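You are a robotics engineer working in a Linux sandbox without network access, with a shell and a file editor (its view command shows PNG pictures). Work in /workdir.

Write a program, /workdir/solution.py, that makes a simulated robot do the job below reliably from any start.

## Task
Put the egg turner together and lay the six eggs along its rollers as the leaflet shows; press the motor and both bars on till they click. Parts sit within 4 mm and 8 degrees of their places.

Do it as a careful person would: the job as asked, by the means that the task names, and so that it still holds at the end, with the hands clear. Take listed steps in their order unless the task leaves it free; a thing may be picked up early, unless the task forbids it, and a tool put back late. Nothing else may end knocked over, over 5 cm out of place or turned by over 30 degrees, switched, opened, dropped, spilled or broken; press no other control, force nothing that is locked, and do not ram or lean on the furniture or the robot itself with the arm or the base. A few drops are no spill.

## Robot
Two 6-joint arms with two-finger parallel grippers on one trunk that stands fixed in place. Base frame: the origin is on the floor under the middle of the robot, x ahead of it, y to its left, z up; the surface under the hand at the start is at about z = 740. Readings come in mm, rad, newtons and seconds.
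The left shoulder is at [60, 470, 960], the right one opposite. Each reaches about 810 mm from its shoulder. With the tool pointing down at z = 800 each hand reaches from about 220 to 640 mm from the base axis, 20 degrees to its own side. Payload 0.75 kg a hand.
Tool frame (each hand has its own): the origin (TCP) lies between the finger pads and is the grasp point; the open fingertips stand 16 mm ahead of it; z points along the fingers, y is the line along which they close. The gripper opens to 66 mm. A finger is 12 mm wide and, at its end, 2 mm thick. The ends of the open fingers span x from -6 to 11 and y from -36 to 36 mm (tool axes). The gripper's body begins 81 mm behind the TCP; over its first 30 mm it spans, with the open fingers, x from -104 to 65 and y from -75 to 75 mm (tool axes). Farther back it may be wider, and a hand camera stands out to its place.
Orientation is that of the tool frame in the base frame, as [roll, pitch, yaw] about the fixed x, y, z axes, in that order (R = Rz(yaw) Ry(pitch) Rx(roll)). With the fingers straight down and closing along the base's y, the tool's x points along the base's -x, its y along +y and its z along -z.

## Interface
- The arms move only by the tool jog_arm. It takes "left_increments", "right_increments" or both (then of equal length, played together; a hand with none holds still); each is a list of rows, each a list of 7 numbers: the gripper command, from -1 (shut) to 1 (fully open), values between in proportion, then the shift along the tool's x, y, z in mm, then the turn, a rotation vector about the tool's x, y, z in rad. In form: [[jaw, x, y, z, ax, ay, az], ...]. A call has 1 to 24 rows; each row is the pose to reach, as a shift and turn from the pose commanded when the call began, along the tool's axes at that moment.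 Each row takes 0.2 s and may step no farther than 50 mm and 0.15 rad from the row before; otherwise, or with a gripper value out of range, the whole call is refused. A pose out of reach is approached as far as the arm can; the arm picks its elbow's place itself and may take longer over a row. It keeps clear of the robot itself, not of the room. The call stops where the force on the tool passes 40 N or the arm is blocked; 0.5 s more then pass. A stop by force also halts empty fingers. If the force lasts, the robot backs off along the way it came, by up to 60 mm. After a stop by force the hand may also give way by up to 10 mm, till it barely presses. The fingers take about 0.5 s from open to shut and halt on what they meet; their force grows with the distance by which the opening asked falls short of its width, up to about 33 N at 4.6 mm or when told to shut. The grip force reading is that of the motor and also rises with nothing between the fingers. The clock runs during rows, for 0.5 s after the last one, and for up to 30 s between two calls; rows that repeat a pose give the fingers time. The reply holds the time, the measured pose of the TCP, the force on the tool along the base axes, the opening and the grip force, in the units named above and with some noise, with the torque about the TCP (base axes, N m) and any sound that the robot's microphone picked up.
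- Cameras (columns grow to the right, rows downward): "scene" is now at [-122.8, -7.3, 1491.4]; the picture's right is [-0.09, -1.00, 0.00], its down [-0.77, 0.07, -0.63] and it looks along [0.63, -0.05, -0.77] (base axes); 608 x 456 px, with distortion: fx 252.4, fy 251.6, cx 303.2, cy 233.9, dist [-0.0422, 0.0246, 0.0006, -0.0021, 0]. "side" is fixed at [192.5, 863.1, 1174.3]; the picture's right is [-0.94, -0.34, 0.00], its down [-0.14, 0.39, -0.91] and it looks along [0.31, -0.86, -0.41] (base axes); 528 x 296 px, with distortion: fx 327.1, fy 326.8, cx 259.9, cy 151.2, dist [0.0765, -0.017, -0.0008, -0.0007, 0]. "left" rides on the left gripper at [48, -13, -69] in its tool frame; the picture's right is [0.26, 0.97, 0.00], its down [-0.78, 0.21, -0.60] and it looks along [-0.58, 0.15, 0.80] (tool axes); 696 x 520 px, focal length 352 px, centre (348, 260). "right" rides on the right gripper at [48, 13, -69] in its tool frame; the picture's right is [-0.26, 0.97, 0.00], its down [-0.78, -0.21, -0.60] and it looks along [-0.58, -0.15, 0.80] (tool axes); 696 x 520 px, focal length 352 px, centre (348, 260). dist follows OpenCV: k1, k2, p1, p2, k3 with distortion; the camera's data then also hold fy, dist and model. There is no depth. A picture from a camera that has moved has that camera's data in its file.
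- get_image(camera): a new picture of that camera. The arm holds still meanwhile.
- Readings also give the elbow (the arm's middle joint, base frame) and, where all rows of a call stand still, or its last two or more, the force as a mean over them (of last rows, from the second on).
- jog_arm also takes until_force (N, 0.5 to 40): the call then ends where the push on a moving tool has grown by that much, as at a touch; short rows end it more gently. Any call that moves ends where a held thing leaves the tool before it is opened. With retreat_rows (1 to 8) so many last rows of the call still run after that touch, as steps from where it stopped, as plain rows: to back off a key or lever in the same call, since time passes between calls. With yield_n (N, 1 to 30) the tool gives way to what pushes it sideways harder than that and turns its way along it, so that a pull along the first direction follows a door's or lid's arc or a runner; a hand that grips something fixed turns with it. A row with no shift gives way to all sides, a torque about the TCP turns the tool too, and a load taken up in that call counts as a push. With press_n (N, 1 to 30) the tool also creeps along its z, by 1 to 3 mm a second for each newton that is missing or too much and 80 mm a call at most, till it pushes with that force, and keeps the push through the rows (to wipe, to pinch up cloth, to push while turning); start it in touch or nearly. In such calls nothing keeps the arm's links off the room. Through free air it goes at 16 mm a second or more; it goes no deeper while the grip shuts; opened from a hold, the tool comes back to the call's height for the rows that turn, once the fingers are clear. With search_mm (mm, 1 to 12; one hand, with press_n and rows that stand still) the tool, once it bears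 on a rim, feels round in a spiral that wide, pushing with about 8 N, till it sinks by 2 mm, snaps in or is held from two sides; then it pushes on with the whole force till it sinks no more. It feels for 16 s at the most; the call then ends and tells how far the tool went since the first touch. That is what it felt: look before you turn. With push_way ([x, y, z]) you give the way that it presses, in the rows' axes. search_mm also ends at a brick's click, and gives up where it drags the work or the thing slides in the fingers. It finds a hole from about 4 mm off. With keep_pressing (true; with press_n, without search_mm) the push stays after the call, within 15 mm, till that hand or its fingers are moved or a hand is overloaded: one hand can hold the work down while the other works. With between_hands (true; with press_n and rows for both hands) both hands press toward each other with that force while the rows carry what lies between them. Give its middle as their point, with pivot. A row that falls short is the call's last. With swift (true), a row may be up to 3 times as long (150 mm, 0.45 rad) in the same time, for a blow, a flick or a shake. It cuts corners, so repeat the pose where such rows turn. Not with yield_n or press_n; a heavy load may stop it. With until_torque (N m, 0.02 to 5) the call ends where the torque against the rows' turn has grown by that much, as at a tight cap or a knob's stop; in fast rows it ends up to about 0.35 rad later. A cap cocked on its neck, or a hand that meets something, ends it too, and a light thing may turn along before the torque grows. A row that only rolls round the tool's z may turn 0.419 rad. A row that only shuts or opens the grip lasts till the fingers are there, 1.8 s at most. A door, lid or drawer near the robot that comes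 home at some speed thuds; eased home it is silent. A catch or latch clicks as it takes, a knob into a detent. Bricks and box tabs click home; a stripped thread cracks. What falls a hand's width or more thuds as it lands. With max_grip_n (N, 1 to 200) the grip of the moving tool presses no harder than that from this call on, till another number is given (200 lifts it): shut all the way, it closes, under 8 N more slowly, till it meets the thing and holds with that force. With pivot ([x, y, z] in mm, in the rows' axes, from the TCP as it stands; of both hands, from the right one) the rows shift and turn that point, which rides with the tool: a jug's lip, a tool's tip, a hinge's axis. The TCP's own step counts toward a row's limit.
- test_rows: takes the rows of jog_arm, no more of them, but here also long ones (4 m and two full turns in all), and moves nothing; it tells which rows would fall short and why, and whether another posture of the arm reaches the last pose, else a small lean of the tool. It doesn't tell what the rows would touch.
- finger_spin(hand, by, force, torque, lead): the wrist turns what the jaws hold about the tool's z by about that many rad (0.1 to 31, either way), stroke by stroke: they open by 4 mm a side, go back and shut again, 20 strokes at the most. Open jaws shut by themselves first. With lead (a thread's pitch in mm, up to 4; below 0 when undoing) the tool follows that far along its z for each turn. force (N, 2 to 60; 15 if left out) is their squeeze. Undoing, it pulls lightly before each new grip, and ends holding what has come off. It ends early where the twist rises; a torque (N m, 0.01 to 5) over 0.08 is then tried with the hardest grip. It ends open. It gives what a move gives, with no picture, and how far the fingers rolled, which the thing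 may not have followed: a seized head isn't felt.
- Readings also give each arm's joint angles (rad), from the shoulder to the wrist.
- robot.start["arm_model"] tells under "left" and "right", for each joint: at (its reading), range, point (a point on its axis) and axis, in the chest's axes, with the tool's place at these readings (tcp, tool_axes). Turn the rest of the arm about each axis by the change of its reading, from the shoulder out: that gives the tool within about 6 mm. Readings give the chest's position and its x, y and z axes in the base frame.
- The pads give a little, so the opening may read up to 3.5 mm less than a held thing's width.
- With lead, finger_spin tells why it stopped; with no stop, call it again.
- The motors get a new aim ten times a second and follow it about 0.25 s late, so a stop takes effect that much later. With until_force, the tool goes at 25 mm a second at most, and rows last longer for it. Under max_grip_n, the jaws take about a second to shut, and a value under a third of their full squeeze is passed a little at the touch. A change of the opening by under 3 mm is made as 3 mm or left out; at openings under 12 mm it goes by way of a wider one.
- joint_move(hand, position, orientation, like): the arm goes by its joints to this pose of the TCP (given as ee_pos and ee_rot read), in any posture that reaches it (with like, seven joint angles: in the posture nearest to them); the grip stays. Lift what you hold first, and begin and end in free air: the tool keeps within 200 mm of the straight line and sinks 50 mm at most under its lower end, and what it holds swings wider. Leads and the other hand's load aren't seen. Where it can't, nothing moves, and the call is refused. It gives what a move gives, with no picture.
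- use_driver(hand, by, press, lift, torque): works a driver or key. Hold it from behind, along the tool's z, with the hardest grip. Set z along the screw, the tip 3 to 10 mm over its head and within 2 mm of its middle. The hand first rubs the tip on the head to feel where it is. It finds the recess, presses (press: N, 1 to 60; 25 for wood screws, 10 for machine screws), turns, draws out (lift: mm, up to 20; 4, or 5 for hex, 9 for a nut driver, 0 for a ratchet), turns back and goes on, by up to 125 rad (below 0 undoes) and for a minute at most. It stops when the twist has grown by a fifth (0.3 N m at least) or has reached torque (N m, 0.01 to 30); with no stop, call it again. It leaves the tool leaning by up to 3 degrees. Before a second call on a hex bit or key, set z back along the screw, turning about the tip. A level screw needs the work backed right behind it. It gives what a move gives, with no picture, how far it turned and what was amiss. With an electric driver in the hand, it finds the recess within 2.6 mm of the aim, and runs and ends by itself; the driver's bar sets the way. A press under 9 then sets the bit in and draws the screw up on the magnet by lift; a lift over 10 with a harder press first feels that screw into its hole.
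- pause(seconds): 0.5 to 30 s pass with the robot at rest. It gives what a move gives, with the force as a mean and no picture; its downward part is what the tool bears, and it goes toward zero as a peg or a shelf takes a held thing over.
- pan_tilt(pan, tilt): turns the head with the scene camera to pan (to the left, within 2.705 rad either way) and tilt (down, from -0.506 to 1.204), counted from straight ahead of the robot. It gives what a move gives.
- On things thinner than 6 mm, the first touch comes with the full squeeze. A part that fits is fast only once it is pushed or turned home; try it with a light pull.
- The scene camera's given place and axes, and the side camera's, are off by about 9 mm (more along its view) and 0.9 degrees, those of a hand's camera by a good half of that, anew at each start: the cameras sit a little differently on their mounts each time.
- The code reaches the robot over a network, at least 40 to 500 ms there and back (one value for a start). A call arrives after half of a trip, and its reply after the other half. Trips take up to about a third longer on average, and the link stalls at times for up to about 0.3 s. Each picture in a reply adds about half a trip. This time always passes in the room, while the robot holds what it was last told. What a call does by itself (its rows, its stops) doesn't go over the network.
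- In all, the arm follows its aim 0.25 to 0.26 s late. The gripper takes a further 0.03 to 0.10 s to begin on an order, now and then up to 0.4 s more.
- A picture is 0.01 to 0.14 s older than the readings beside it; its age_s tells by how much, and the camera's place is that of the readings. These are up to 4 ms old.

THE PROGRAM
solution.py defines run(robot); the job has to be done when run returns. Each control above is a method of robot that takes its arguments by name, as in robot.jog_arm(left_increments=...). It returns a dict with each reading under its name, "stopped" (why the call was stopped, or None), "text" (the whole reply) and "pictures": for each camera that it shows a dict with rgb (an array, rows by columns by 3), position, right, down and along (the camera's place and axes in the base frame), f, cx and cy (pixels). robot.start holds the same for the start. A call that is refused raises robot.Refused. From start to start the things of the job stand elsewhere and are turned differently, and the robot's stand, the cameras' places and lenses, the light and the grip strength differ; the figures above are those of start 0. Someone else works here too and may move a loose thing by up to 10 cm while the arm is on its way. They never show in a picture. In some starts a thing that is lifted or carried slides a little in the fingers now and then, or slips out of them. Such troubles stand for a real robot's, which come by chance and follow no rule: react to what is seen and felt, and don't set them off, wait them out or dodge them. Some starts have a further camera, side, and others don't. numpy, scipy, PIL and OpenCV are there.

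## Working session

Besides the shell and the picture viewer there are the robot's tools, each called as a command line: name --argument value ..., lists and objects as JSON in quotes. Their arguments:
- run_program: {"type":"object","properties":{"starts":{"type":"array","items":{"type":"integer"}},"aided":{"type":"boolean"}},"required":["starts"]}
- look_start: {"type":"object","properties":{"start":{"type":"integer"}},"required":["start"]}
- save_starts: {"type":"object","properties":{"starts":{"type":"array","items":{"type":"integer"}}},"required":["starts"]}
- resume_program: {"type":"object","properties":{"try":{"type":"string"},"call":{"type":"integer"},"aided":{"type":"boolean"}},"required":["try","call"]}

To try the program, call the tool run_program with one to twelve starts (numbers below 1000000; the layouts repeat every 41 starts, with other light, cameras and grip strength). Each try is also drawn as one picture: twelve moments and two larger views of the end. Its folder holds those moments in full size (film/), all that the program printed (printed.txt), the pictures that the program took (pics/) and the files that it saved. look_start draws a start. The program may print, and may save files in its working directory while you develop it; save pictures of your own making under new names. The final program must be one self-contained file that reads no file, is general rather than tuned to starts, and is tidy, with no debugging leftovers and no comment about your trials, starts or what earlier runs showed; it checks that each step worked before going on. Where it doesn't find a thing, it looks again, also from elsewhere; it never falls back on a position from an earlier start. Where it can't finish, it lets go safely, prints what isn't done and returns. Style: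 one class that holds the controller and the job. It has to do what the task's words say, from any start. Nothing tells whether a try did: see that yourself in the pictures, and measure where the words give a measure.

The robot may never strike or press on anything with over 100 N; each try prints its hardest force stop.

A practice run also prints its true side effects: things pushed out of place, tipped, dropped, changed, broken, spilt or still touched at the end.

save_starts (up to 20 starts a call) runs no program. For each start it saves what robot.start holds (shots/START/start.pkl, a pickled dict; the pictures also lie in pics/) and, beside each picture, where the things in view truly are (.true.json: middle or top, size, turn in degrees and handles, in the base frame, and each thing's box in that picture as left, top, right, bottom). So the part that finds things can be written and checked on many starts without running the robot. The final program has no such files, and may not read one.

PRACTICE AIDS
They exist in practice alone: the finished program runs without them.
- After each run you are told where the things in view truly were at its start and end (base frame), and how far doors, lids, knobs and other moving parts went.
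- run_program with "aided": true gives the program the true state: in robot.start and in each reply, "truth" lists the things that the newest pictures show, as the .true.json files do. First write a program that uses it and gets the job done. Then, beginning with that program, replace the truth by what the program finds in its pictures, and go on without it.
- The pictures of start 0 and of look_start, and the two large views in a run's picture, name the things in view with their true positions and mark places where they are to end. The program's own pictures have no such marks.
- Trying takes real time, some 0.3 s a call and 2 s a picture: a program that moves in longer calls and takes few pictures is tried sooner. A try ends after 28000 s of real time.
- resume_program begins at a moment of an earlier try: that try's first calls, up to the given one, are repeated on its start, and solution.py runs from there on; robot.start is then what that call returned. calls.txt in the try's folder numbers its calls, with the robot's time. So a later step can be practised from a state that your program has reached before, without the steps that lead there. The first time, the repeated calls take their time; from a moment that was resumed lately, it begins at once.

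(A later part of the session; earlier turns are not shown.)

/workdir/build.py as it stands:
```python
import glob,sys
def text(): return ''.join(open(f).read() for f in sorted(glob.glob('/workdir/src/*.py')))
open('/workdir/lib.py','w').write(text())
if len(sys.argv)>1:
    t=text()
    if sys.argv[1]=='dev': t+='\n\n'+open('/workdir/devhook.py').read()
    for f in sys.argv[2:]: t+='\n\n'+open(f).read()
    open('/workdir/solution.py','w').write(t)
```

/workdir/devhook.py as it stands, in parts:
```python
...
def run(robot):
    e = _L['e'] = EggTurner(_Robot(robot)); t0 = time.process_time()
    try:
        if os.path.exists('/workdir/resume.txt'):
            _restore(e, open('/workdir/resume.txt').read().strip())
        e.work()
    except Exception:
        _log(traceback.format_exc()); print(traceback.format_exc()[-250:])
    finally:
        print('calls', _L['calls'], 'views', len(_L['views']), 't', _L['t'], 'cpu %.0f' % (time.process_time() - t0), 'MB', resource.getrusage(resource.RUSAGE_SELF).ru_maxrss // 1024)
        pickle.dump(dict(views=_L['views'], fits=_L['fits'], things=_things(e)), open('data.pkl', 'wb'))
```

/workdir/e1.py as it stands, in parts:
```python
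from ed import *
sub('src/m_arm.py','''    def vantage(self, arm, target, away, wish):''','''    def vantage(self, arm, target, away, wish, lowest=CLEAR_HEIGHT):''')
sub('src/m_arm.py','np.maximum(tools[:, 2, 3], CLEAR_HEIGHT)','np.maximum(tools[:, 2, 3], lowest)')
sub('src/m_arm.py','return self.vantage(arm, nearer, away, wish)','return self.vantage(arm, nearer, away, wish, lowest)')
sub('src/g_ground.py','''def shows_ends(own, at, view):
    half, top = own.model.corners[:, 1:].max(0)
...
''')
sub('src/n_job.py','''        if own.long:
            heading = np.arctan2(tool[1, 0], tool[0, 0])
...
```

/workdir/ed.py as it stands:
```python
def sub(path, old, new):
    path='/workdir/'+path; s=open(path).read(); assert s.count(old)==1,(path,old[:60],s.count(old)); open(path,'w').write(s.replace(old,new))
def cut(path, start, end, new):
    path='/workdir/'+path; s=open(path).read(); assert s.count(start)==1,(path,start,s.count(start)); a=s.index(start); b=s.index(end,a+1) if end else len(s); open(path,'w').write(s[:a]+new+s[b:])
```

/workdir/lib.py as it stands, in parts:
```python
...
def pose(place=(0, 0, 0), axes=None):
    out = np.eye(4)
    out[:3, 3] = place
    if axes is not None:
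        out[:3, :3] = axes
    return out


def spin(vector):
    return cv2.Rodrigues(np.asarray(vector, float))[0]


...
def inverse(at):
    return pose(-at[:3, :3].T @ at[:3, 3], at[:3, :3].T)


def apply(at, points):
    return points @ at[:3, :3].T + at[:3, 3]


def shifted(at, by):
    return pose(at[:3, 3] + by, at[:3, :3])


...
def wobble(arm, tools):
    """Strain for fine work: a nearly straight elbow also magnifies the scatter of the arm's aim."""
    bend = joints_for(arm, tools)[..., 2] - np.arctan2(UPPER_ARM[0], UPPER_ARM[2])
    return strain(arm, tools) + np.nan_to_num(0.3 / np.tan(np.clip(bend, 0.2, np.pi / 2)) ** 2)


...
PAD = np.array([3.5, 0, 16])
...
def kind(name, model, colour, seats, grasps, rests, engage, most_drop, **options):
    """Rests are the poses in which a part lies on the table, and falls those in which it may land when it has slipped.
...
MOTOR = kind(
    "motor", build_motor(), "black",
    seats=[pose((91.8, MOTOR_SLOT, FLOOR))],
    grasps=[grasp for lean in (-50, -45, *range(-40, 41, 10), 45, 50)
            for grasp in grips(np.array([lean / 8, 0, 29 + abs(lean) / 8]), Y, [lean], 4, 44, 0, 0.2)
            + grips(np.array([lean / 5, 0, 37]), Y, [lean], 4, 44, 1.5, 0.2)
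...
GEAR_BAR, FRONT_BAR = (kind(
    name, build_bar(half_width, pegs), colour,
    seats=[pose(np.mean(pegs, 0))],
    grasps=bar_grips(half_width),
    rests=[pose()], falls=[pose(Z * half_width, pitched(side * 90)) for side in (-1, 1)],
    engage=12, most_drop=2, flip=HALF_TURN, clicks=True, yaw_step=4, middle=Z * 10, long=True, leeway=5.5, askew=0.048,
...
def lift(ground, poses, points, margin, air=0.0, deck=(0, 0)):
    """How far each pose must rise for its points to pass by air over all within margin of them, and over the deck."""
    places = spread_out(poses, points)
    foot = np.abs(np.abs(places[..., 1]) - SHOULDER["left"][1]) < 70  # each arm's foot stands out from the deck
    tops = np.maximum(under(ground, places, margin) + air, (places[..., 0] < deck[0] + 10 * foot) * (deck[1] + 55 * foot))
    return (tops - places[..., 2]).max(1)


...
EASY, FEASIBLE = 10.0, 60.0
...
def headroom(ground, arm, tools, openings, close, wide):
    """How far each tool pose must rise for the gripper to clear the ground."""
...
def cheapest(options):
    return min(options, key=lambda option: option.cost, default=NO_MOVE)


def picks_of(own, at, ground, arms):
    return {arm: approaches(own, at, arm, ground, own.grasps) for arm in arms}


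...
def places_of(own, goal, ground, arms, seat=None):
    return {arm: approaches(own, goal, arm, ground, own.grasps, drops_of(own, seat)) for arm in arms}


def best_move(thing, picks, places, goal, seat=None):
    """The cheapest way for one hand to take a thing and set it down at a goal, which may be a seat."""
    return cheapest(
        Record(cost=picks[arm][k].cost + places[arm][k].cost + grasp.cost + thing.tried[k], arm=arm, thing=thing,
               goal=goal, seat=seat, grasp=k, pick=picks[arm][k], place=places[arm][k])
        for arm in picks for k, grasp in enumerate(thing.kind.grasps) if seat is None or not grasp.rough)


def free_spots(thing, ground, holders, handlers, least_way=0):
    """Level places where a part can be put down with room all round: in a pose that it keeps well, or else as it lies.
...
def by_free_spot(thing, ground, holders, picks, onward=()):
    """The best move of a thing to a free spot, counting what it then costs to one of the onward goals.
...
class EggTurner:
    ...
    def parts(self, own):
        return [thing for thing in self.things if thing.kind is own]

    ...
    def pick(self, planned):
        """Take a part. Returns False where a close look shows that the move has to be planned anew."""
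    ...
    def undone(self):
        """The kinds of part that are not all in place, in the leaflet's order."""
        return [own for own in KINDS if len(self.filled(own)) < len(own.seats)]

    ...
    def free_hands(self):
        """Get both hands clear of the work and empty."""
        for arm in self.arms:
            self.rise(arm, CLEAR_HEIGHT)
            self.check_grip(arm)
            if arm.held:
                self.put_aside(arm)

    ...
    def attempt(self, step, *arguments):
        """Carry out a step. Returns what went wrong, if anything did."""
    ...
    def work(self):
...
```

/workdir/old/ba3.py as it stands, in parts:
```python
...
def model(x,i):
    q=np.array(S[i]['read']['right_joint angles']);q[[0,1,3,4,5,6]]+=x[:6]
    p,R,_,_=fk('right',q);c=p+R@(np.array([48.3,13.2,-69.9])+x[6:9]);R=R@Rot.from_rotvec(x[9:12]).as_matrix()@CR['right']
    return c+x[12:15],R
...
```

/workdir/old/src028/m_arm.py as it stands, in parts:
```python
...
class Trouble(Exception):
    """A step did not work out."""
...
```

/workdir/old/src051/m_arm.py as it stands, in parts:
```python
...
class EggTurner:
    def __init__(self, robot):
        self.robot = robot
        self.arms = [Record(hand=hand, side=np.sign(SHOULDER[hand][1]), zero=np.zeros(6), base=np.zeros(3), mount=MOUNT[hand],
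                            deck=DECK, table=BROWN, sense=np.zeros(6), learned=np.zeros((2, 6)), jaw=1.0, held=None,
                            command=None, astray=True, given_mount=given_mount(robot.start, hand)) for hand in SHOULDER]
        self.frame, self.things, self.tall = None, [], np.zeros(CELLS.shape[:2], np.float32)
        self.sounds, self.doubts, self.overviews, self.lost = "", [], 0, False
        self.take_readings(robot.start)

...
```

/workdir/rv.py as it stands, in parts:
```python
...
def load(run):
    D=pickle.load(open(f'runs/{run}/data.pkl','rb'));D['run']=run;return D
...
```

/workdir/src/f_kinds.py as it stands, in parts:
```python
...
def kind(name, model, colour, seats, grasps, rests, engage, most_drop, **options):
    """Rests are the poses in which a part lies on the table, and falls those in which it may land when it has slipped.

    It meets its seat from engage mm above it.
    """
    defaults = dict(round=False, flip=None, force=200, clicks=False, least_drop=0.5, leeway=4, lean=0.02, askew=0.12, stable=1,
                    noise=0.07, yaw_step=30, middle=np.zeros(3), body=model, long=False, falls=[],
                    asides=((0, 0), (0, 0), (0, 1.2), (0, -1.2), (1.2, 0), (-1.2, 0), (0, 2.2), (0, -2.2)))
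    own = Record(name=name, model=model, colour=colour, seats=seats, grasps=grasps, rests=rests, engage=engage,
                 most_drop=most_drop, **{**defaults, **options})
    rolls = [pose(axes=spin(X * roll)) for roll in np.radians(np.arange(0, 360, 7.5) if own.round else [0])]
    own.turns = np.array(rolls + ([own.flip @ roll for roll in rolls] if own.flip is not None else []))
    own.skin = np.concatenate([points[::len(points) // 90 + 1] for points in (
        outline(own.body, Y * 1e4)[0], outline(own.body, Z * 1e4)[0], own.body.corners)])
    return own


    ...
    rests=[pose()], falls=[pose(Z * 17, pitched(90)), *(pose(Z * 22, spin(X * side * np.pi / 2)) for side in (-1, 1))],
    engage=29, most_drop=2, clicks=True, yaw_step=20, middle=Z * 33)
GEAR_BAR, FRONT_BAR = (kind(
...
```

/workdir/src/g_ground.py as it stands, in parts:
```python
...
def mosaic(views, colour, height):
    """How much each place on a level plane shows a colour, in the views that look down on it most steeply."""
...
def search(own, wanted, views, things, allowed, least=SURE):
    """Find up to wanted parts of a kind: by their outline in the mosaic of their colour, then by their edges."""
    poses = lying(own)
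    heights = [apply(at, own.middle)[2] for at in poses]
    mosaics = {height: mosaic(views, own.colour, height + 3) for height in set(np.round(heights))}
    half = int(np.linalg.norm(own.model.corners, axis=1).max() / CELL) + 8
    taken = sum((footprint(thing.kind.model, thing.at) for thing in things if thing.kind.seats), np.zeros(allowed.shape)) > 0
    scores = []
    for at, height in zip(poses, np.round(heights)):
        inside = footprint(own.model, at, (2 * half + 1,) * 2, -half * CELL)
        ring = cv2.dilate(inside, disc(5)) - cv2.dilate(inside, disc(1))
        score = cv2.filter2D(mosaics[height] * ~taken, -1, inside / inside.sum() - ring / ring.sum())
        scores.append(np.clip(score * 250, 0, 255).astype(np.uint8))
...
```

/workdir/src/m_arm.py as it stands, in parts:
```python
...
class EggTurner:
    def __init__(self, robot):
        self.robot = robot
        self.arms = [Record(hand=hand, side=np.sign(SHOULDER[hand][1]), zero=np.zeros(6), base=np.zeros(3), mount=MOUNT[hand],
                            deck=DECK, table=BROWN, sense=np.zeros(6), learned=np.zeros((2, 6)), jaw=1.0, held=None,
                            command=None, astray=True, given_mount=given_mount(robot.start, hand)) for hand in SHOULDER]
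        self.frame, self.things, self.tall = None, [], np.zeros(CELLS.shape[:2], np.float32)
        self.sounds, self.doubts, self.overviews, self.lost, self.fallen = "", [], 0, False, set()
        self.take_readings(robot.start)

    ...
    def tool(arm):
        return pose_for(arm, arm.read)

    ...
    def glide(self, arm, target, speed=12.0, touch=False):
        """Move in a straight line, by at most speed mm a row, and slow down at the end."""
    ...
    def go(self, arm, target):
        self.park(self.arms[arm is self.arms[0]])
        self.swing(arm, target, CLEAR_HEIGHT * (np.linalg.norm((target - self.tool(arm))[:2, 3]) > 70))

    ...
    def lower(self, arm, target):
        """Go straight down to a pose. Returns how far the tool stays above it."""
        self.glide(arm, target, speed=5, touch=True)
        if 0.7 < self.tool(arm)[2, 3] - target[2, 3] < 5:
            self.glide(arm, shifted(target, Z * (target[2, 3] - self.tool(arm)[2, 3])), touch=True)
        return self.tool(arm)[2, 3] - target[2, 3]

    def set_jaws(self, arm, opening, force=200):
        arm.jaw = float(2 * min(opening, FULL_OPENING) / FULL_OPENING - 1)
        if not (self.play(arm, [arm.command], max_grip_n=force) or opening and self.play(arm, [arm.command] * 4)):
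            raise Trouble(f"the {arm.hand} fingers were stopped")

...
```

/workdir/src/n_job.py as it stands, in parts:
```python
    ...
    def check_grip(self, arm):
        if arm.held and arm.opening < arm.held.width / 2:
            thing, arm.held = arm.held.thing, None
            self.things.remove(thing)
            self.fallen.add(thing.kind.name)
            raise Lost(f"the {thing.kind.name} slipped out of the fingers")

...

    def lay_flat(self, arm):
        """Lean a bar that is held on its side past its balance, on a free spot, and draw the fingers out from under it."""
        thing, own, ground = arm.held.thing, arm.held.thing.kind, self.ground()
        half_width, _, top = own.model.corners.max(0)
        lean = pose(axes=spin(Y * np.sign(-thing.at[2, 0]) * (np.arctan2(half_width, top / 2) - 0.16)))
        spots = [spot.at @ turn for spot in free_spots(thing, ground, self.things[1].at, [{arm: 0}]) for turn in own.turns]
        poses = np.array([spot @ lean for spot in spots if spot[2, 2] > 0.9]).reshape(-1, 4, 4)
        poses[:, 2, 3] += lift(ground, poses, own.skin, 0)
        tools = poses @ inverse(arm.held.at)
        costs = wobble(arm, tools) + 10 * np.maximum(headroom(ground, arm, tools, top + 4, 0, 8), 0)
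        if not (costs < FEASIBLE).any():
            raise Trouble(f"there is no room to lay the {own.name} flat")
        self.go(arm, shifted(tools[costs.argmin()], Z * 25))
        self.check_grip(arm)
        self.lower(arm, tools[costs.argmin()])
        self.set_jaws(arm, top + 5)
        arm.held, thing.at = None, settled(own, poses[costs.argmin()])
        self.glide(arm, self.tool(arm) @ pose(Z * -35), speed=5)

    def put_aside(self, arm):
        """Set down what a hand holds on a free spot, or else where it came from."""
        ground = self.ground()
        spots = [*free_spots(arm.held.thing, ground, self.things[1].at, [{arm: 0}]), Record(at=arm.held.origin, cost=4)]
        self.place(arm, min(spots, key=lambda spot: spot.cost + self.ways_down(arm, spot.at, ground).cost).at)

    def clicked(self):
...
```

View /workdir/v/a.png

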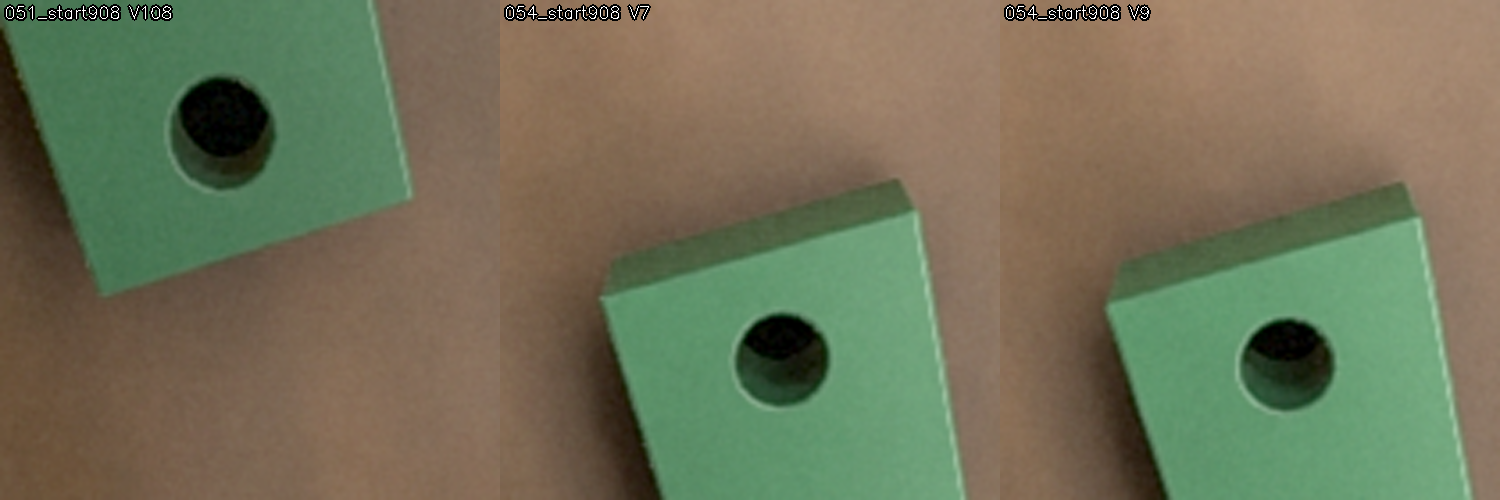

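```bash
cd /workdir && rm -rf runs/054_*/pics && sed -n 1772,1783p runs/051_start908/log.txt | cut -c1-260; cat > /tmp/e.py <<'E'
import sys; sys.path.insert(0,'/workdir')
from ed import *
N='src/n_job.py'
cut(N,'    def lay_flat(self, arm):','    def put_aside','''    def lay_flat(self, arm):
        """Lean a bar that is held on its side past its balance, on a free spot, and draw the fingers out from under it.

        Its two faces look alike; the top is taken to be the one that faces the way it rolled.
        """
        held, own, ground = arm.held, arm.held.thing.kind, self.ground()
        half_width, _, top = own.model.corners.max(0)
        if held.origin[:3, 2] @ (apply(held.origin, Z * top / 2) - self.fallen.get(own.name, 0)) < 0:
            held.at = held.at @ pose(Z * top, spin(X * np.pi))
        lean = pose(axes=spin(Y * np.sign(-held.origin[2, 0]) * (np.arctan2(half_width, top / 2) - 0.16)))
        spots = [spot.at @ turn for spot in free_spots(held.thing, ground, self.things[1].at, [{arm: 0}]) for turn in own.turns]
        spots = np.reshape([spot for spot in spots if spot[2, 2] > 0.9], (-1, 4, 4))
        tools = spots @ lean @ inverse(held.at)
        tools[:, 2, 3] += lift(ground, spots @ lean, own.skin, 0)
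        costs = wobble(arm, tools) + 10 * np.maximum(headroom(ground, arm, tools, top + 4, 0, 8), 0)
        if not (costs < FEASIBLE).any():
            raise Trouble(f"there is no room to lay the {own.name} flat")
        self.go(arm, shifted(tools[costs.argmin()], Z * 25))
        self.check_grip(arm)
        self.lower(arm, tools[costs.argmin()])
        self.set_jaws(arm, top + 5)
        arm.held, held.thing.at = None, spots[costs.argmin()]
        self.glide(arm, self.tool(arm) @ pose(Z * -35), speed=5)

''')
sub(N,'''            thing, arm.held = arm.held.thing, None
            self.things.remove(thing)
            self.fallen.add(thing.kind.name)
''','''            thing = arm.held.thing
            self.fallen[thing.kind.name], arm.held = (self.tool(arm) @ arm.held.at)[:3, 3], None
            self.things.remove(thing)
''')
sub('src/m_arm.py','''self.sounds, self.doubts, self.overviews, self.lost, self.fallen = "", [], 0, False, set()''','''self.sounds, self.doubts, self.overviews, self.lost = "", [], 0, False
        self.fallen = {}  # where each kind of part last slipped out of the fingers''')
E
python /tmp/e.py && python build.py && python build.py dev && python - <<'E'
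import re,glob
zs=[]
for f in glob.glob('/workdir/runs/0[345]*/log.txt'):
    if '053_' in f or f.split('/')[-2]<'036': continue
    L=open(f).read().split('\n');ind=None;best=(0,)
    for i,l in enumerate(L):
        d=len(l)-len(l.lstrip())
        if ind is not None and d<=ind: ind=None
        if l.lstrip().startswith('line_up'): ind=d
        elif ind is not None and l.lstrip().startswith('miss'):
            z=float(re.findall(r'-?\d+\.?\d*',l)[2]); best=max(best,(z,f,i,L[i-1].strip()[:60]))
    zs.append(best)
zs.sort(reverse=True);print(len(zs));[print(z) for z in zs[:10]]
E
```

```text
  see_held right V110 (t=1233)
    refit F101 wide bar V110 s0.99 n139 [0.2 0.5 0.6] [-0.   0.   0.2]
  glide right <[ 315.5 -161.8  787.1] t10> (t=1233)
    #513 jog_arm r 9 F [ 0.4 -0.8 -3.8] w 29.0 32.9  
    miss [-0.8 -0.5 -2.4] [-6.1  3.1 -3.8]
  -> True
place right <[ 529.2 -100.8  784.3] t179> 0 (t=1236)
  glide right <[ 314.7 -162.3  865. ] t10> (t=1236)
    #514 jog_arm r 11 F [-0.9  0.3 -0.1] w 0.0 25.6 stopped in row 8 (right hand): the held thing left the tool; the commanded pose is now the measured one 
    !! the wide bar slipped out of the fingers
  !! the wide bar slipped out of the fingers
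!! STEP Lost the wide bar slipped out of the fingers 
56
(11.7, '/workdir/runs/038_start24/log.txt', 2279, '#677 jog_arm r 7 F [-2.9 -2.8 -3.3] w 38.4 28.8')
(7.6, '/workdir/runs/041_start337/log.txt', 2877, '#834 jog_arm r 6 F [10.8  6.8 -2.6] w 52.1 0.1')
(7.3, '/workdir/runs/036_start16/log.txt', 1961, '#578 jog_arm l 6 F [ 1.5 -3.6 -2.7] w 14.8 32.7')
(7.0, '/workdir/runs/043_start615/log.txt', 2255, '#632 jog_arm r 3 F [ 2.6  2.5 -0.8] w 43.2 33.4')
(6.7, '/workdir/runs/051_start866/log.txt', 1874, '#543 jog_arm r 5 F [ 6.7 13.2 -2. ] w 38.5 8.9')
(5.7, '/workdir/runs/037_start25/log.txt', 1816, '#538 jog_arm l 7 F [ 2.6 -5.7 -2.6] w 14.8 32.9')
(5.6, '/workdir/runs/054_start908/log.txt', 756, '#902 jog_arm l 6 F [ 3.8 -6.5 -2.3] w 14.8 33.1  stops so fa')
(5.4, '/workdir/runs/051_start996/log.txt', 257, '#99 jog_arm l 6 F [ 9.4 -8.2 -2.7] w 9.6 33.4')
(5.4, '/workdir/runs/040_start34/log.txt', 464, '#169 jog_arm r 5 F [ 7.   4.4 -3.1] w 42.9 0.1')
(4.9, '/workdir/runs/038_start34/log.txt', 1352, '#492 jog_arm r 7 F [ 8.7  8.2 -1.9] w 17.4 0.1')
```

```bash
cd /workdir && python - <<'E'
import gzip,pickle,numpy as np
from ed import *
d=pickle.load(gzip.open('runs/051_start908/state645.pkl','rb'));d['st']['fallen']={'wide bar':np.array([315.7,-187.5,830.])}
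pickle.dump(d,gzip.open('s908.pkl','wb'))
sub('devhook.py',"        e.work()\n","        if os.path.exists('/workdir/exp.txt'): exec(open('/workdir/exp.txt').read(), {**globals(), 'e': e})\n        else: e.work()\n")
E
cat > exp.txt <<'E'
def until(own, most=8):
    for _ in range(most):
        if own not in e.undone(): break
        t = e.attempt(e.next_step); e.lost = e.lost or isinstance(t, (Lost, ValueError))
until(GEAR_BAR)
own = FRONT_BAR; th = e.parts(own)[0]
for k, g in enumerate(own.grasps):
    if abs((g.at @ np.r_[PAD, 1])[2] - 9) > .01 or g.rough or abs(g.at[2, 2]) < .999: th.tried[k] = 50
ground = e.ground(th)
move = by_free_spot(th, ground, e.things[1].at, picks_of(own, th.at, ground, e.arms))
print('picked', e.pick(move)); th.tried[:] = 0
arm = move.arm; held = arm.held; ground = e.ground()
spots = np.array([s.at @ t for s in free_spots(th, ground, e.things[1].at, [{arm: 0}]) for t in own.turns])
best = None
for sign in (1, -1):
    lean = pose(axes=spin(Y * sign * np.radians(56)))
    tools = spots @ lean @ inverse(held.at); tools[:, 2, 3] += lift(ground, spots @ lean, own.skin, 0)
    up = np.maximum(headroom(ground, arm, tools, 20, 0, 2), 0); costs = wobble(arm, tools) + 10 * up
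    k = costs.argmin()
    if best is None or costs[k] < best[0]: best = costs[k], shifted(tools[k], Z * up[k]), spots[k], sign
print('tip cost', best[0])
e.go(arm, shifted(best[1], Z * 25)); e.lower(arm, best[1]); e.set_jaws(arm, 21); arm.held = None
e.glide(arm, e.tool(arm) @ pose(Z * -35), speed=5)
e.fallen[own.name] = best[2][:3, 3].copy(); e.things.remove(th); e.lost = True
until(FRONT_BAR)
e.free_hands()
print([k.name for k in e.undone()], e.doubts)
E
python build.py dev; echo /workdir/s908.pkl > resume.txt
```

```text
(no output)
```

resume_program --try "051_start908" --call 645 --aided true

```text
start 908: the program ran to its end; ended at 2258 s after 325 calls; force stops 0; side effects: none; picture: runs/055_start908/film.png
truly, at the start (base frame, mm): egg roller middle [443.0, 247.0, 768.0], turned -90.0 degrees; egg roller middle [468.0, 353.0, 758.0], turned 95.0 degrees; egg roller middle [443.0, 151.0, 768.0], turned -90.0 degrees; egg roller middle [443.0, 102.0, 768.0], turned -90.0 degrees; idler gear middle [629.0, 269.0, 753.0], turned 58.0 degrees; idler gear middle [612.0, 55.0, 753.0], turned -177.0 degrees; idler gear middle [622.0, -148.0, 753.0], turned 166.0 degrees; dial thermometer middle [638.0, -488.0, 758.0], turned -140.0 degrees; pullet egg middle [498.0, -327.0, 768.0], turned 91.0 degrees; pullet egg middle [350.0, -506.0, 760.0], turned -140.0 degrees; pullet egg middle [382.0, -470.0, 759.0], turned 33.0 degrees; pullet egg middle [430.0, -494.0, 760.0], turned 92.0 degrees; pullet egg middle [621.0, -214.0, 760.0], turned 1.0 degrees; pullet egg middle [618.0, -297.0, 760.0], turned -80.0 degrees; turner motor middle [525.0, -504.0, 761.0], turned -154.0 degrees; wide gear bar middle [313.0, -187.0, 747.0],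 turned 91.0 degrees
truly, at the end (base frame, mm): egg roller middle [451.0, -3.0, 768.0], turned -90.0 degrees; egg roller middle [450.0, -59.0, 768.0], turned -90.0 degrees; egg roller middle [449.0, -115.0, 768.0], turned -90.0 degrees; egg roller middle [450.0, -170.0, 768.0], turned -90.0 degrees; idler gear middle [524.0, -87.0, 768.0], turned -90.0 degrees; idler gear middle [525.0, -142.0, 768.0], turned -90.0 degrees; idler gear middle [525.0, -31.0, 768.0], turned 90.0 degrees; dial thermometer middle [638.0, -488.0, 758.0], turned -140.0 degrees; pullet egg middle [498.0, -327.0, 768.0], turned 91.0 degrees; pullet egg middle [350.0, -506.0, 760.0], turned -140.0 degrees; pullet egg middle [382.0, -470.0, 759.0], turned 33.0 degrees; pullet egg middle [430.0, -494.0, 760.0], turned 92.0 degrees; pullet egg middle [621.0, -214.0, 760.0], turned 1.0 degrees; pullet egg middle [618.0, -297.0, 760.0], turned -80.0 degrees; turner motor middle [548.0, -199.0, 769.0], turned -90.0 degrees; wide gear bar middle [525.0, -101.0, 792.0], turned 90.0 degrees
picked True
tip cost 26.5495030278884
['thermometer', 'egg'] []
calls 970 views 67 t 2257.5 cpu 30 MB 363
```

```bash
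cd /workdir && rm -rf runs/055_*/pics; grep -n "!!\|PLAN\|^lay_flat\|SEEN.*bar\|FOUND.*bar\|^place\|^press\|stopped\|snap\|click" runs/055_start908/log.txt | cut -c1-210 | head -60
```

```text
1:PLAN at call 645 wide bar move(right wide bar[ 323.1 -176.8  746.5] [ 529.4 -100.6  784.3] g65 c2.1 pick0.4 o45 place0.4 l0.5) seat0 0.2s
18:    SEEN True wide bar[ 328.7 -176.5  755.1] x [-0.0, -0.0, 1.0] seat None TRUE [332, -176, 755] yaw 92 tilt 90
33:    SEEN True wide bar[ 341.7 -176.1  755.1] x [-0.0, 0.0, 1.0] seat None TRUE [332, -176, 755] yaw 92 tilt 90
39:PLAN at call 655 wide bar move(right wide bar[ 341.7 -176.1  755.1] [ 464.9 -580.1  755. ] g176 c14.4 pick0.0 o27 place0.0 l0.5) seatNone 0.8s
55:    SEEN True wide bar[ 343.1 -176.2  755. ] x [0.0, -0.0, 1.0] seat None TRUE [332, -176, 755] yaw 92 tilt 90
69:    SEEN True wide bar[ 342.3 -176.   755.4] x [0.0, -0.0, 1.0] seat None TRUE [332, -176, 755] yaw 92 tilt 90
82:  SEEN True wide bar[ 342.7 -176.   755.2] x [0.0, -0.0, 1.0] seat None TRUE [332, -176, 755] yaw 92 tilt 90
103:lay_flat right (t=1594)
127:PLAN at call 680 wide bar move(right wide bar[ 289.5 -220.3  740. ] [ 530.  -100.4  784.3] g6 c0.8 pick0.1 o42 place0.7 l0.5) seat0 0.1s
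141:    SEEN True wide bar[ 295.2 -219.4  740.2] x [1.0, -0.01, 0.0] seat None TRUE [291, -219, 747] yaw -91 tilt 0
152:    SEEN True wide bar[ 294.8 -219.3  740.5] x [1.0, -0.01, 0.0] seat None TRUE [291, -219, 747] yaw -91 tilt 0
161:  SEEN True wide bar[ 295.  -219.3  740.3] x [1.0, -0.01, 0.0] seat None TRUE [291, -219, 747] yaw -91 tilt 0
182:place right <[ 530.  -100.4  784.3] t179> 0 (t=1648)
363:  SEEN True wide bar[ 528.6 -100.2  784.4] x [1.0, 0.0, 0.0] seat 0 TRUE [526, -101, 793] yaw 90 tilt 0
364:press wide bar[ 528.6 -100.2  784.4] (t=1729)
391:    #754 jog_arm r 2 F [ 0.7 -1.  18.9] w 0.0 25.7  heard: snap
443:    SEEN True narrow bar[303.1 139.2 740.1] x [-1.0, 0.08, -0.0] seat None 
452:  SEEN True narrow bar[303.2 138.7 740.2] x [-1.0, 0.08, -0.0] seat None 
463:  SEEN True narrow bar[303.4 138.7 740. ] x [-1.0, 0.08, -0.0] seat None 
616:  FOUND narrow bar[371.5 458.4 741.3] x [-1.0, 0.01, -0.01] 
624:PLAN at call 845 narrow bar move(left narrow bar[371.5 458.4 741.3] [366.8 -86.6 776.5] g4 c1.3 pick0.3 o28 place0.9 l0.5) seat0 0.1s
642:    SEEN True narrow bar[364.4 457.6 756.3] x [-0.02, -0.07, -1.0] seat None 
653:    SEEN True narrow bar[364.4 459.3 751.8] x [-0.04, -0.02, -1.0] seat None 
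659:PLAN at call 854 narrow bar move(left narrow bar[364.4 459.3 751.8] [499.  299.9 748.1] g167 c14.1 pick0.0 o27 place0.0 l0.5) seatNone 1.2s
673:    SEEN True narrow bar[378.4 464.6 765.2] x [-0.03, -0.08, 1.0] seat None 
684:    SEEN True narrow bar[379.  463.2 755.6] x [-0.05, -0.06, 1.0] seat None 
697:  SEEN True narrow bar[379.  463.4 752.8] x [0.03, -0.08, 1.0] seat None 
718:lay_flat left (t=2026)
745:PLAN at call 879 narrow bar move(left narrow bar[358.8 459.8 740. ] [366.8 -86.6 776.5] g4 c1.3 pick0.4 o28 place0.9 l0.5) seat0 0.1s
759:    SEEN True narrow bar[355.8 462.7 740.1] x [1.0, -0.01, -0.0] seat None 
770:    SEEN True narrow bar[355.7 463.2 740.3] x [1.0, -0.01, 0.0] seat None 
779:  SEEN True narrow bar[356.1 463.2 740.2] x [1.0, -0.0, 0.0] seat None 
803:place left <[366.8 -86.6 776.5] t179> 0 (t=2084)
856:  SEEN True narrow bar[367.3 -86.5 783.8] x [1.0, 0.01, -0.03] seat None 
862:    SEEN True narrow bar[367.3 -86.5 785.2] x [1.0, 0.01, -0.04] seat None 
864:PLAN at call 910 narrow bar move(right narrow bar[367.3 -86.5 785.2] [366.9 -86.6 776.5] g8 c0.1 pick0.1 o29 place0.1 l0.5) seat0 0.1s
886:    SEEN True narrow bar[367.3 -86.8 776.6] x [1.0, 0.0, -0.0] seat 0 
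897:    SEEN True narrow bar[366.6 -86.2 782.2] x [-1.0, 0.0, 0.04] seat None 
906:  SEEN True narrow bar[366.3 -86.2 776.6] x [-1.0, -0.0, -0.0] seat 0 
927:place right <[366.9 -86.6 776.5] t179> 0 (t=2163)
978:  SEEN True narrow bar[366.3 -86.6 776.8] x [1.0, -0.0, -0.0] seat 0 
982:press narrow bar[366.3 -86.6 776.8] (t=2183)
1010:    #955 jog_arm r 2 F [ 1.6  0.9 20.2] w 0.0 25.3  heard: snap
```

```bash
cd /workdir && grep -n "PLAN" runs/051_start908/log.txt | sed -n 9,14p | cut -c1-160; cat > exp.txt <<'E'
def step():
    t = e.attempt(e.next_step); e.lost = e.lost or isinstance(t, (Lost, ValueError))
for k in (0, 1):
    th = e.parts(MOTOR)[0]; ground = e.ground(th)
    picks = picks_of(MOTOR, th.at, ground, e.arms)
    spots = [s.at @ MOTOR.falls[k] for s in free_spots(th, ground, e.things[1].at, [{a: 0 for a in e.arms}]) if s.at[2, 2] > .9 and s.at[2, 3] < 742]
    spots = [shifted(at, (s - apply(at, Z * 20)) * [1, 1, 0]) for at in spots for s in [at[:3, 3]]]
    move = cheapest(best_move(th, picks, places_of(MOTOR, at, ground, picks), at) for at in spots)
    print('tip', k, move.cost)
    print(e.pick(move)); e.fallen['motor'] = th.at[:3, 3].copy()
    e.attempt(e.place, move.arm, move.goal); e.free_hands()
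    e.things.remove(th); e.lost = True
    for n in range(7):
        step()
        m = e.parts(MOTOR)
        if n and m and m[0].at[2, 2] > .9 and not e.lost: break
for n in range(4):
    if MOTOR in e.undone(): step()
e.free_hands()
print([k.name for k in e.undone()], e.doubts)
E
echo /workdir/runs/051_start908/state443.pkl > resume.txt
```

```text
1246:PLAN at call 377 roller move(left roller[470.1 353.  760. ] [453.2 -58.4 768. ] g8 c2.0 pick0.2 o40 place1.1 l0.5) seat2 0.5s
1352:PLAN at call 407 roller move(left roller[445.2 247.  769.7] [453.   -2.6 768. ] g3 c1.1 pick0.0 o40 place0.8 l0.5) seat3 0.4s
1514:PLAN at call 443 motor move(right motor[ 534.9 -514.3  741. ] [ 562.7 -198.5  748. ] g31 c0.4 pick0.1 o56 place0.3 l0.5) seat0 0.1s
1714:PLAN at call 496 wide bar move(right wide bar[ 316.3 -186.6  740.9] [ 529.2 -100.8  784.3] g29 c0.9 pick0.1 o42 place0.5 l0.5) seat0 0.2s
2097:PLAN at call 645 wide bar move(right wide bar[ 323.1 -176.8  746.5] [ 529.4 -100.6  784.3] g65 c2.1 pick0.4 o45 place0.4 l0.5) seat0 0.2s
2455:PLAN at call 789 wide bar move(right wide bar[ 324.1 -176.3  752.4] [ 529.5 -100.7  784.3] g29 c1.9 pick1.1 o40 place0.5 l0.5) seat0 0.2s
```

resume_program --try "051_start908" --call 443 --aided true

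```text
start 908: the program ran to its end; ended at 2575 s after 648 calls; force stops 0; side effects: none; picture: runs/056_start908/film.png
truly, at the start (base frame, mm): egg roller middle [443.0, 247.0, 768.0], turned -90.0 degrees; egg roller middle [468.0, 353.0, 758.0], turned 95.0 degrees; egg roller middle [443.0, 151.0, 768.0], turned -90.0 degrees; egg roller middle [443.0, 102.0, 768.0], turned -90.0 degrees; idler gear middle [629.0, 269.0, 753.0], turned 58.0 degrees; idler gear middle [612.0, 55.0, 753.0], turned -177.0 degrees; idler gear middle [622.0, -148.0, 753.0], turned 166.0 degrees; dial thermometer middle [638.0, -488.0, 758.0], turned -140.0 degrees; pullet egg middle [498.0, -327.0, 768.0], turned 91.0 degrees; pullet egg middle [350.0, -506.0, 760.0], turned -140.0 degrees; pullet egg middle [382.0, -470.0, 759.0], turned 33.0 degrees; pullet egg middle [430.0, -494.0, 760.0], turned 92.0 degrees; pullet egg middle [621.0, -214.0, 760.0], turned 1.0 degrees; pullet egg middle [618.0, -297.0, 760.0], turned -80.0 degrees; turner motor middle [525.0, -504.0, 761.0], turned -154.0 degrees; wide gear bar middle [313.0, -187.0, 747.0], turned 91.0 degrees
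truly, at the end (base frame, mm): egg roller middle [451.0, -3.0, 768.0], turned -90.0 degrees; egg roller middle [450.0, -59.0, 768.0], turned -90.0 degrees; egg roller middle [449.0, -115.0, 768.0], turned -90.0 degrees; egg roller middle [450.0, -170.0, 768.0], turned -90.0 degrees; idler gear middle [524.0, -87.0, 768.0], turned -90.0 degrees; idler gear middle [525.0, -142.0, 768.0], turned -90.0 degrees; idler gear middle [526.0, -31.0, 768.0], turned 90.0 degrees; dial thermometer middle [638.0, -488.0, 758.0], turned -140.0 degrees; pullet egg middle [498.0, -327.0, 768.0], turned 91.0 degrees; pullet egg middle [350.0, -506.0, 760.0], turned -140.0 degrees; pullet egg middle [382.0, -470.0, 759.0], turned 33.0 degrees; pullet egg middle [430.0, -494.0, 760.0], turned 92.0 degrees; pullet egg middle [621.0, -214.0, 760.0], turned 1.0 degrees; pullet egg middle [618.0, -297.0, 760.0], turned -80.0 degrees; turner motor middle [548.0, -199.0, 769.0], turned -90.0 degrees; wide gear bar middle [313.0, -187.0, 747.0], turned 91.0 degrees
tip 0 4.065431067643896
True
Trouble: no motor is seen that can be reached
Trouble: no motor is seen that can be reached
Trouble: the motor slipped out of the fingers
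tip 1 7.458203527271768
True
['wide bar', 'narrow bar', 'thermometer', 'egg'] []
calls 1091 views 209 t 2574.2 cpu 135 MB 416
```

```bash
cd /workdir && rm -rf runs/056_*/pics; grep -n "!! STEP\|PLAN\|SEEN.*motor\|FOUND.*motor\|^place\|^press\|stopped\|snap\|click\|^survey\|overview" runs/056_start908/log.txt | cut -c1-210 | head -80
```

```text
17:    SEEN True motor[ 534.2 -514.3  740.3] x [0.44, -0.9, 0.0] seat None TRUE [525, -504, 761] yaw -154 tilt 0
26:  SEEN True motor[ 534.1 -514.1  740.3] x [0.44, -0.9, 0.0] seat None TRUE [525, -504, 761] yaw -154 tilt 0
47:place right <[ 464.9 -560.1  757. ] t90> (t=1106)
90:  SEEN True motor[ 465.3 -560.3  756.9] x [0.0, -0.0, -1.0] seat None TRUE [461, -580, 768] yaw -180 tilt 90
94:survey (t=1136)
157:  overview (t=1178)
238:    overview -50 320 
313:    overview 110 320 
402:  FOUND motor[ 459.5 -580.3  740.6] x [-1.0, -0.0, 0.02] TRUE [461, -580, 768] yaw -180 tilt 90
403:PLAN at call 600 motor move(right motor[ 459.5 -580.3  740.6] [ 562.9 -198.6  748. ] g30 c0.7 pick0.1 o56 place0.6 l0.5) seat0 0.1s
419:    SEEN True motor[ 486.5 -580.8  750. ] x [-0.0, 0.03, -1.0] seat None TRUE [461, -580, 768] yaw -180 tilt 90
425:PLAN at call 605 motor None 0.7s
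426:!! STEP Lost no motor is seen that can be reached 
427:survey (t=1448)
489:  overview (t=1487)
570:    overview -50 320 
645:    overview 110 320 
734:  FOUND motor[ 459.7 -581.1  740.5] x [-1.0, 0.01, 0.02] TRUE [461, -580, 768] yaw -180 tilt 90
735:PLAN at call 733 motor move(right motor[ 459.7 -581.1  740.5] [ 562.8 -198.5  748. ] g30 c0.7 pick0.1 o56 place0.6 l0.5) seat0 0.1s
751:    SEEN True motor[ 486.3 -580.9  749.9] x [0.0, 0.02, -1.0] seat None TRUE [461, -580, 768] yaw -180 tilt 90
757:PLAN at call 738 motor None 0.7s
758:!! STEP Lost no motor is seen that can be reached 
759:survey (t=1759)
821:  overview (t=1798)
902:    overview -50 320 
977:    overview 110 320 
1066:  FOUND motor[ 459.4 -581.2  740.6] x [-1.0, 0.0, 0.02] TRUE [461, -580, 768] yaw -180 tilt 90
1067:PLAN at call 866 motor move(right motor[ 459.4 -581.2  740.6] [ 562.7 -198.6  748. ] g30 c0.7 pick0.1 o56 place0.6 l0.5) seat0 0.1s
1083:    SEEN True motor[ 466.  -559.8  756.9] x [0.0, 0.0, -1.0] seat None TRUE [461, -580, 768] yaw -180 tilt 90
1092:  SEEN True motor[ 465.2 -560.1  757. ] x [0.0, -0.0, -1.0] seat None TRUE [461, -580, 768] yaw -180 tilt 90
1110:place right <[ 562.7 -198.6  748. ] t179> 0 (t=2083)
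1112:    #878 jog_arm r 9 F [-1.5  1.8 -0.5] w 0.0 23.6 stopped in row 6 (right hand): the held thing left the tool; the commanded pose is now the measured one 
1115:!! STEP Lost the motor slipped out of the fingers 
1119:survey (t=2087)
1184:  overview (t=2130)
1273:  FOUND motor[ 488.9 -568.2  740.1] x [0.28, -0.96, 0.0] TRUE [481, -557, 761] yaw -164 tilt 0
1275:PLAN at call 932 motor move(right motor[ 488.9 -568.2  740.1] [ 562.7 -198.6  748. ] g31 c0.4 pick0.1 o56 place0.3 l0.5) seat0 0.1s
1293:    SEEN True motor[ 488.3 -568.9  740.3] x [0.28, -0.96, 0.0] seat None TRUE [481, -557, 761] yaw -164 tilt 0
1302:  SEEN True motor[ 488.4 -568.6  740.4] x [0.28, -0.96, 0.0] seat None TRUE [481, -557, 761] yaw -164 tilt 0
1320:place right <[ 562.7 -198.6  748. ] t179> 0 (t=2240)
1375:  SEEN True motor[ 563.6 -198.7  748.5] x [1.0, -0.0, 0.0] seat 0 TRUE [548, -198, 770] yaw -90 tilt 0
1395:    SEEN True motor[ 562.7 -197.9  748.4] x [1.0, -0.0, -0.0] seat 0 TRUE [548, -198, 770] yaw -90 tilt 0
1407:  SEEN True motor[ 562.8 -198.5  749.1] x [1.0, 0.0, 0.0] seat 0 TRUE [548, -198, 770] yaw -90 tilt 0
1425:place right <[ 499.9 -600.1  762. ] t90> (t=2290)
1473:  SEEN True motor[ 500.4 -599.1  761.7] x [1.0, 0.0, -0.01] seat None TRUE [485, -578, 762] yaw 178 tilt 90
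1477:survey (t=2319)
1540:  overview (t=2361)
1625:  FOUND motor[ 500.2 -579.3  740.7] x [1.0, 0.02, -0.02] TRUE [485, -578, 762] yaw 178 tilt 90
1627:PLAN at call 1036 motor move(right motor[ 500.2 -579.3  740.7] [ 562.7 -198.5  748. ] g31 c0.4 pick0.1 o56 place0.3 l0.5) seat0 0.1s
1641:    SEEN True motor[ 500.9 -599.6  762. ] x [1.0, 0.01, 0.0] seat None TRUE [485, -578, 762] yaw 178 tilt 90
1654:  SEEN True motor[ 500.4 -599.3  762.2] x [1.0, 0.0, -0.0] seat None TRUE [485, -578, 762] yaw 178 tilt 90
1678:place right <[ 562.7 -198.5  748. ] t179> 0 (t=2479)
1729:  SEEN True motor[ 562.6 -198.7  748.2] x [1.0, -0.0, 0.0] seat 0 TRUE [548, -199, 770] yaw -90 tilt 0
1733:press motor[ 562.6 -198.7  748.2] (t=2507)
1760:    #1076 jog_arm r 2 F [-1.  -1.1 16. ] w 0.0 24.5  heard: snap
```

```bash
cd /workdir && sed -n '403,425p;1067,1092p' runs/056_start908/log.txt | grep "look\|refit" | cut -c1-150; python rv.py 056_start908 $(sed -n '403,425p;735,757p;1067,1092p;1627,1654p' runs/056_start908/log.txt | grep -o "refit F[0-9]* motor" | awk '{print $2}' | tr '\n' ' ')
```

```text
  look V54 right GIVEN [-0.4  0.  -0.4]
    refit F13 motor V54 s0.48 n287 [  2.   -0.7 -15.3] [-0.1 -1.5 -0.3]
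      refit F14 motor V54 s0.69 n210 [ 0.  -2.  -9.4] [-0.3  1.2  0.1]
  look V154 right GIVEN [-0.2 -0.1 -0.1]
    refit F31 motor V154 s0.46 n288 [ 1.7  1.4 -7.9] [ 0.2 -1.5  0.3]
      refit F32 motor V154 s0.85 n185 [-0. -0. -0.] [-0. -0.  0.]
  look V155 right GIVEN [ 0.1 -0.   0.3]
    refit F33 motor V155 s0.85 n268 [-0.8 -0.3 -0.5] [-0.4 -0.1 -0.1]
```

View /workdir/v/a.png

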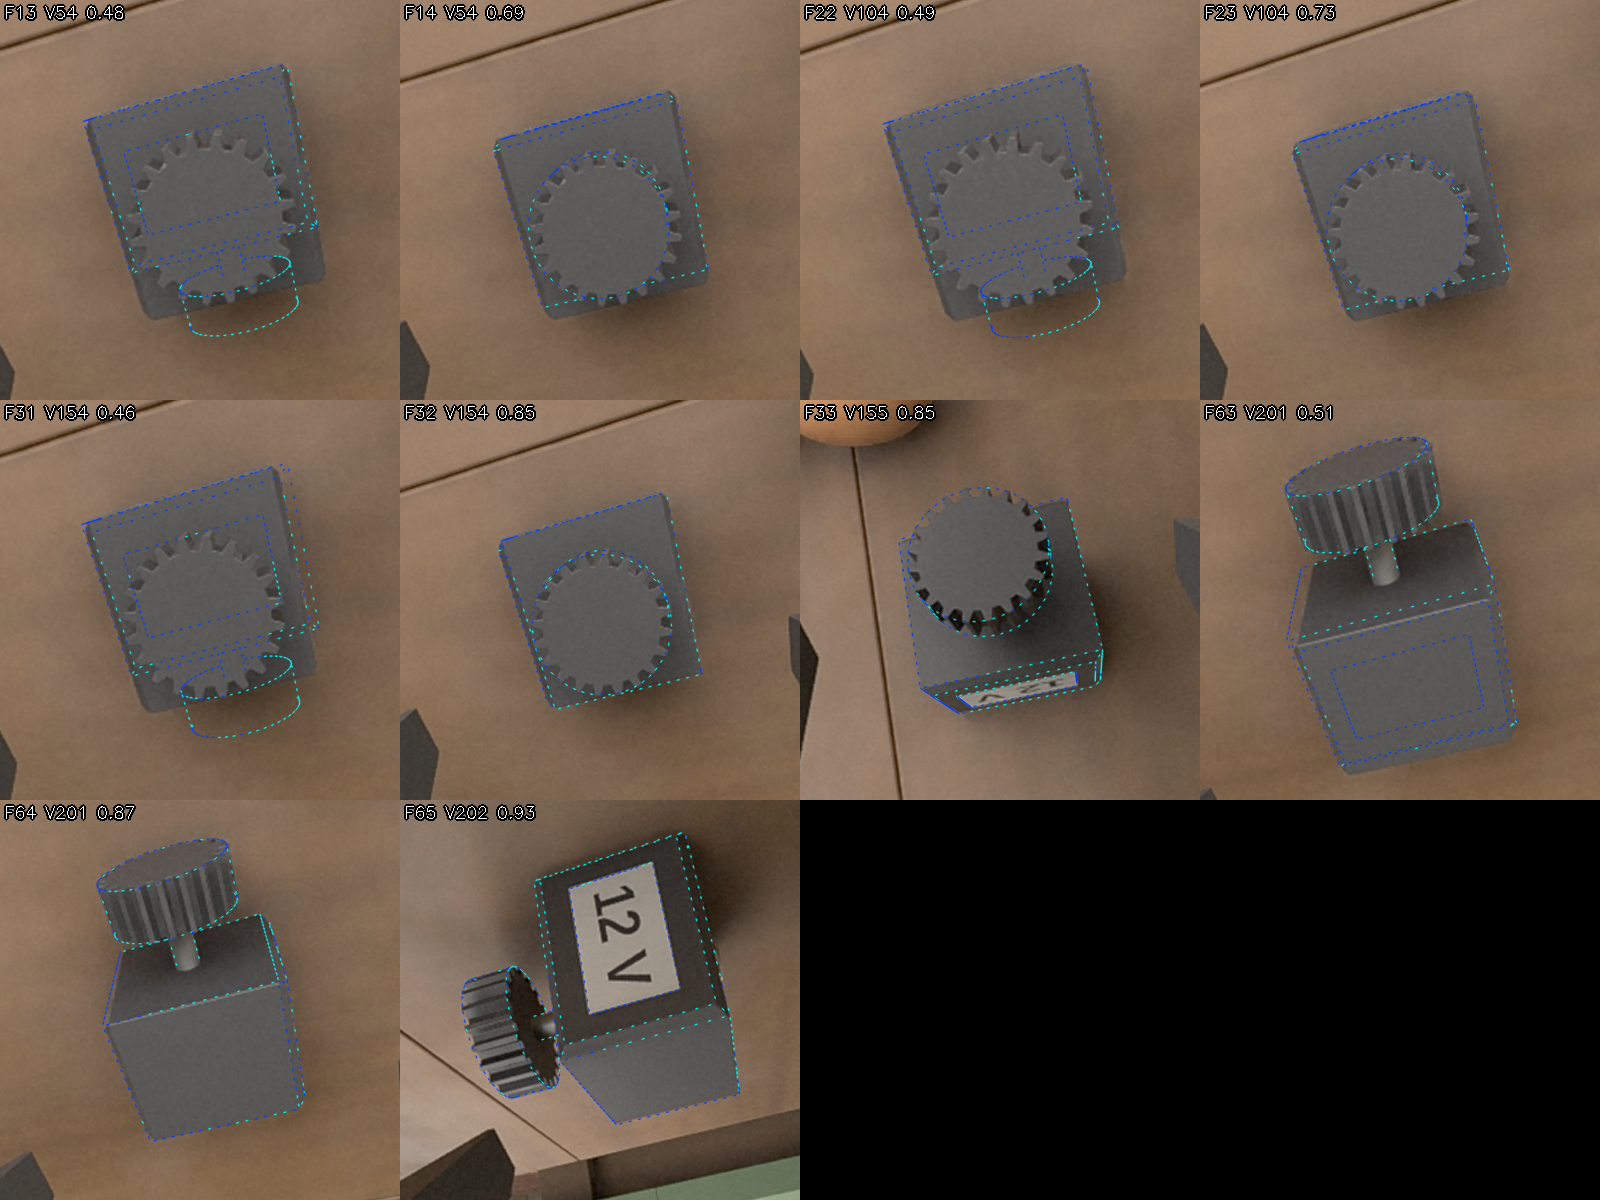

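```bash
cd /workdir && cat > /tmp/e.py <<'E'
import sys; sys.path.insert(0,'/workdir')
from ed import *
F='src/f_kinds.py'
sub(F,'''    engage=29, most_drop=2, clicks=True, yaw_step=20, middle=Z * 33)''','''    engage=29, most_drop=2, clicks=True, yaw_step=20, middle=Z * 21, colour_above=15)''')
sub(F,'''middle=np.zeros(3), body=model, long=False, falls=[],''','''middle=np.zeros(3), colour_above=3, body=model, long=False, falls=[],''')
sub('src/g_ground.py','''mosaic(views, own.colour, height + 3)''','''mosaic(views, own.colour, height + own.colour_above)''')
E
python /tmp/e.py; python build.py; grep -n "middle" src/[f-n]*.py | cut -c1-170; python t20.py 056_start908
```

```text
src/f_kinds.py:44:                    noise=0.07, yaw_step=30, middle=np.zeros(3), colour_above=3, body=model, long=False, falls=[],
src/f_kinds.py:81:    engage=29, most_drop=2, clicks=True, yaw_step=20, middle=Z * 21, colour_above=15)
src/f_kinds.py:87:    engage=12, most_drop=2, flip=HALF_TURN, clicks=True, yaw_step=4, middle=Z * 10, long=True, leeway=5.5, askew=0.048,
src/f_kinds.py:95:    engage=26, most_drop=14, round=True, middle=X * 6, leeway=10, lean=0.1, askew=0.3, noise=0.2)
src/f_kinds.py:105:FRAME_KIND = kind("frame", FRAME, "yellow", [], [], [pose()], 0, 0, yaw_step=5, middle=Z * FLOOR)
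src/f_kinds.py:106:HOLDERS_KIND = kind("holders", HOLDERS, "wood", [], [], [pose()], 0, 0, yaw_step=360, middle=Z * FLOOR)
src/g_ground.py:156:    away = np.linalg.norm(views[-1].camera[:3, 3] - apply(at, own.middle))
src/g_ground.py:249:    """All the ways in which a part may lie, with its middle over the origin."""
src/g_ground.py:254:    return [shifted(at, apply(at, own.middle) * [-1, -1, 0] + Z * TABLE) for at in poses]
src/g_ground.py:260:    heights = [apply(at, own.middle)[2] for at in poses]
src/n_job.py:81:        own, middle = thing.kind, apply(thing.at, thing.kind.middle)
src/n_job.py:82:        guesses = [thing.at, pose(middle) @ HALF_TURN @ pose(-middle) @ thing.at]
src/n_job.py:85:            poses = np.array([shifted(at, middle * [1, 1, 0]) for at in lying(own, fallen)
src/n_job.py:404:        """Press a part home: in its middle, and if it does not click there, toward its ends and in the middle again."""
056_start908 V0 motor rec True up [0. 0. 1.] d [-0.7  0.1 -0.7] 1.8s
056_start908 V54 motor rec True up [-1.  0.  0.] d [ 6.8 20.4 16.3] 1.5s  <<<<
056_start908 V104 motor rec True up [-1.  0. -0.] d [ 6.3 21.3 16.5] 1.6s  <<<<
056_start908 V154 motor rec True up [-1.  0. -0.] d [ 6.5 21.4 16.3] 1.6s  <<<<
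056_start908 V174 motor rec True up [0. 0. 1.] d [-0.6 -0.7  0.3] 1.7s
056_start908 V201 motor rec True up [ 0. -1. -0.] d [  0.7 -20.3  21.3] 1.6s  <<<<
```

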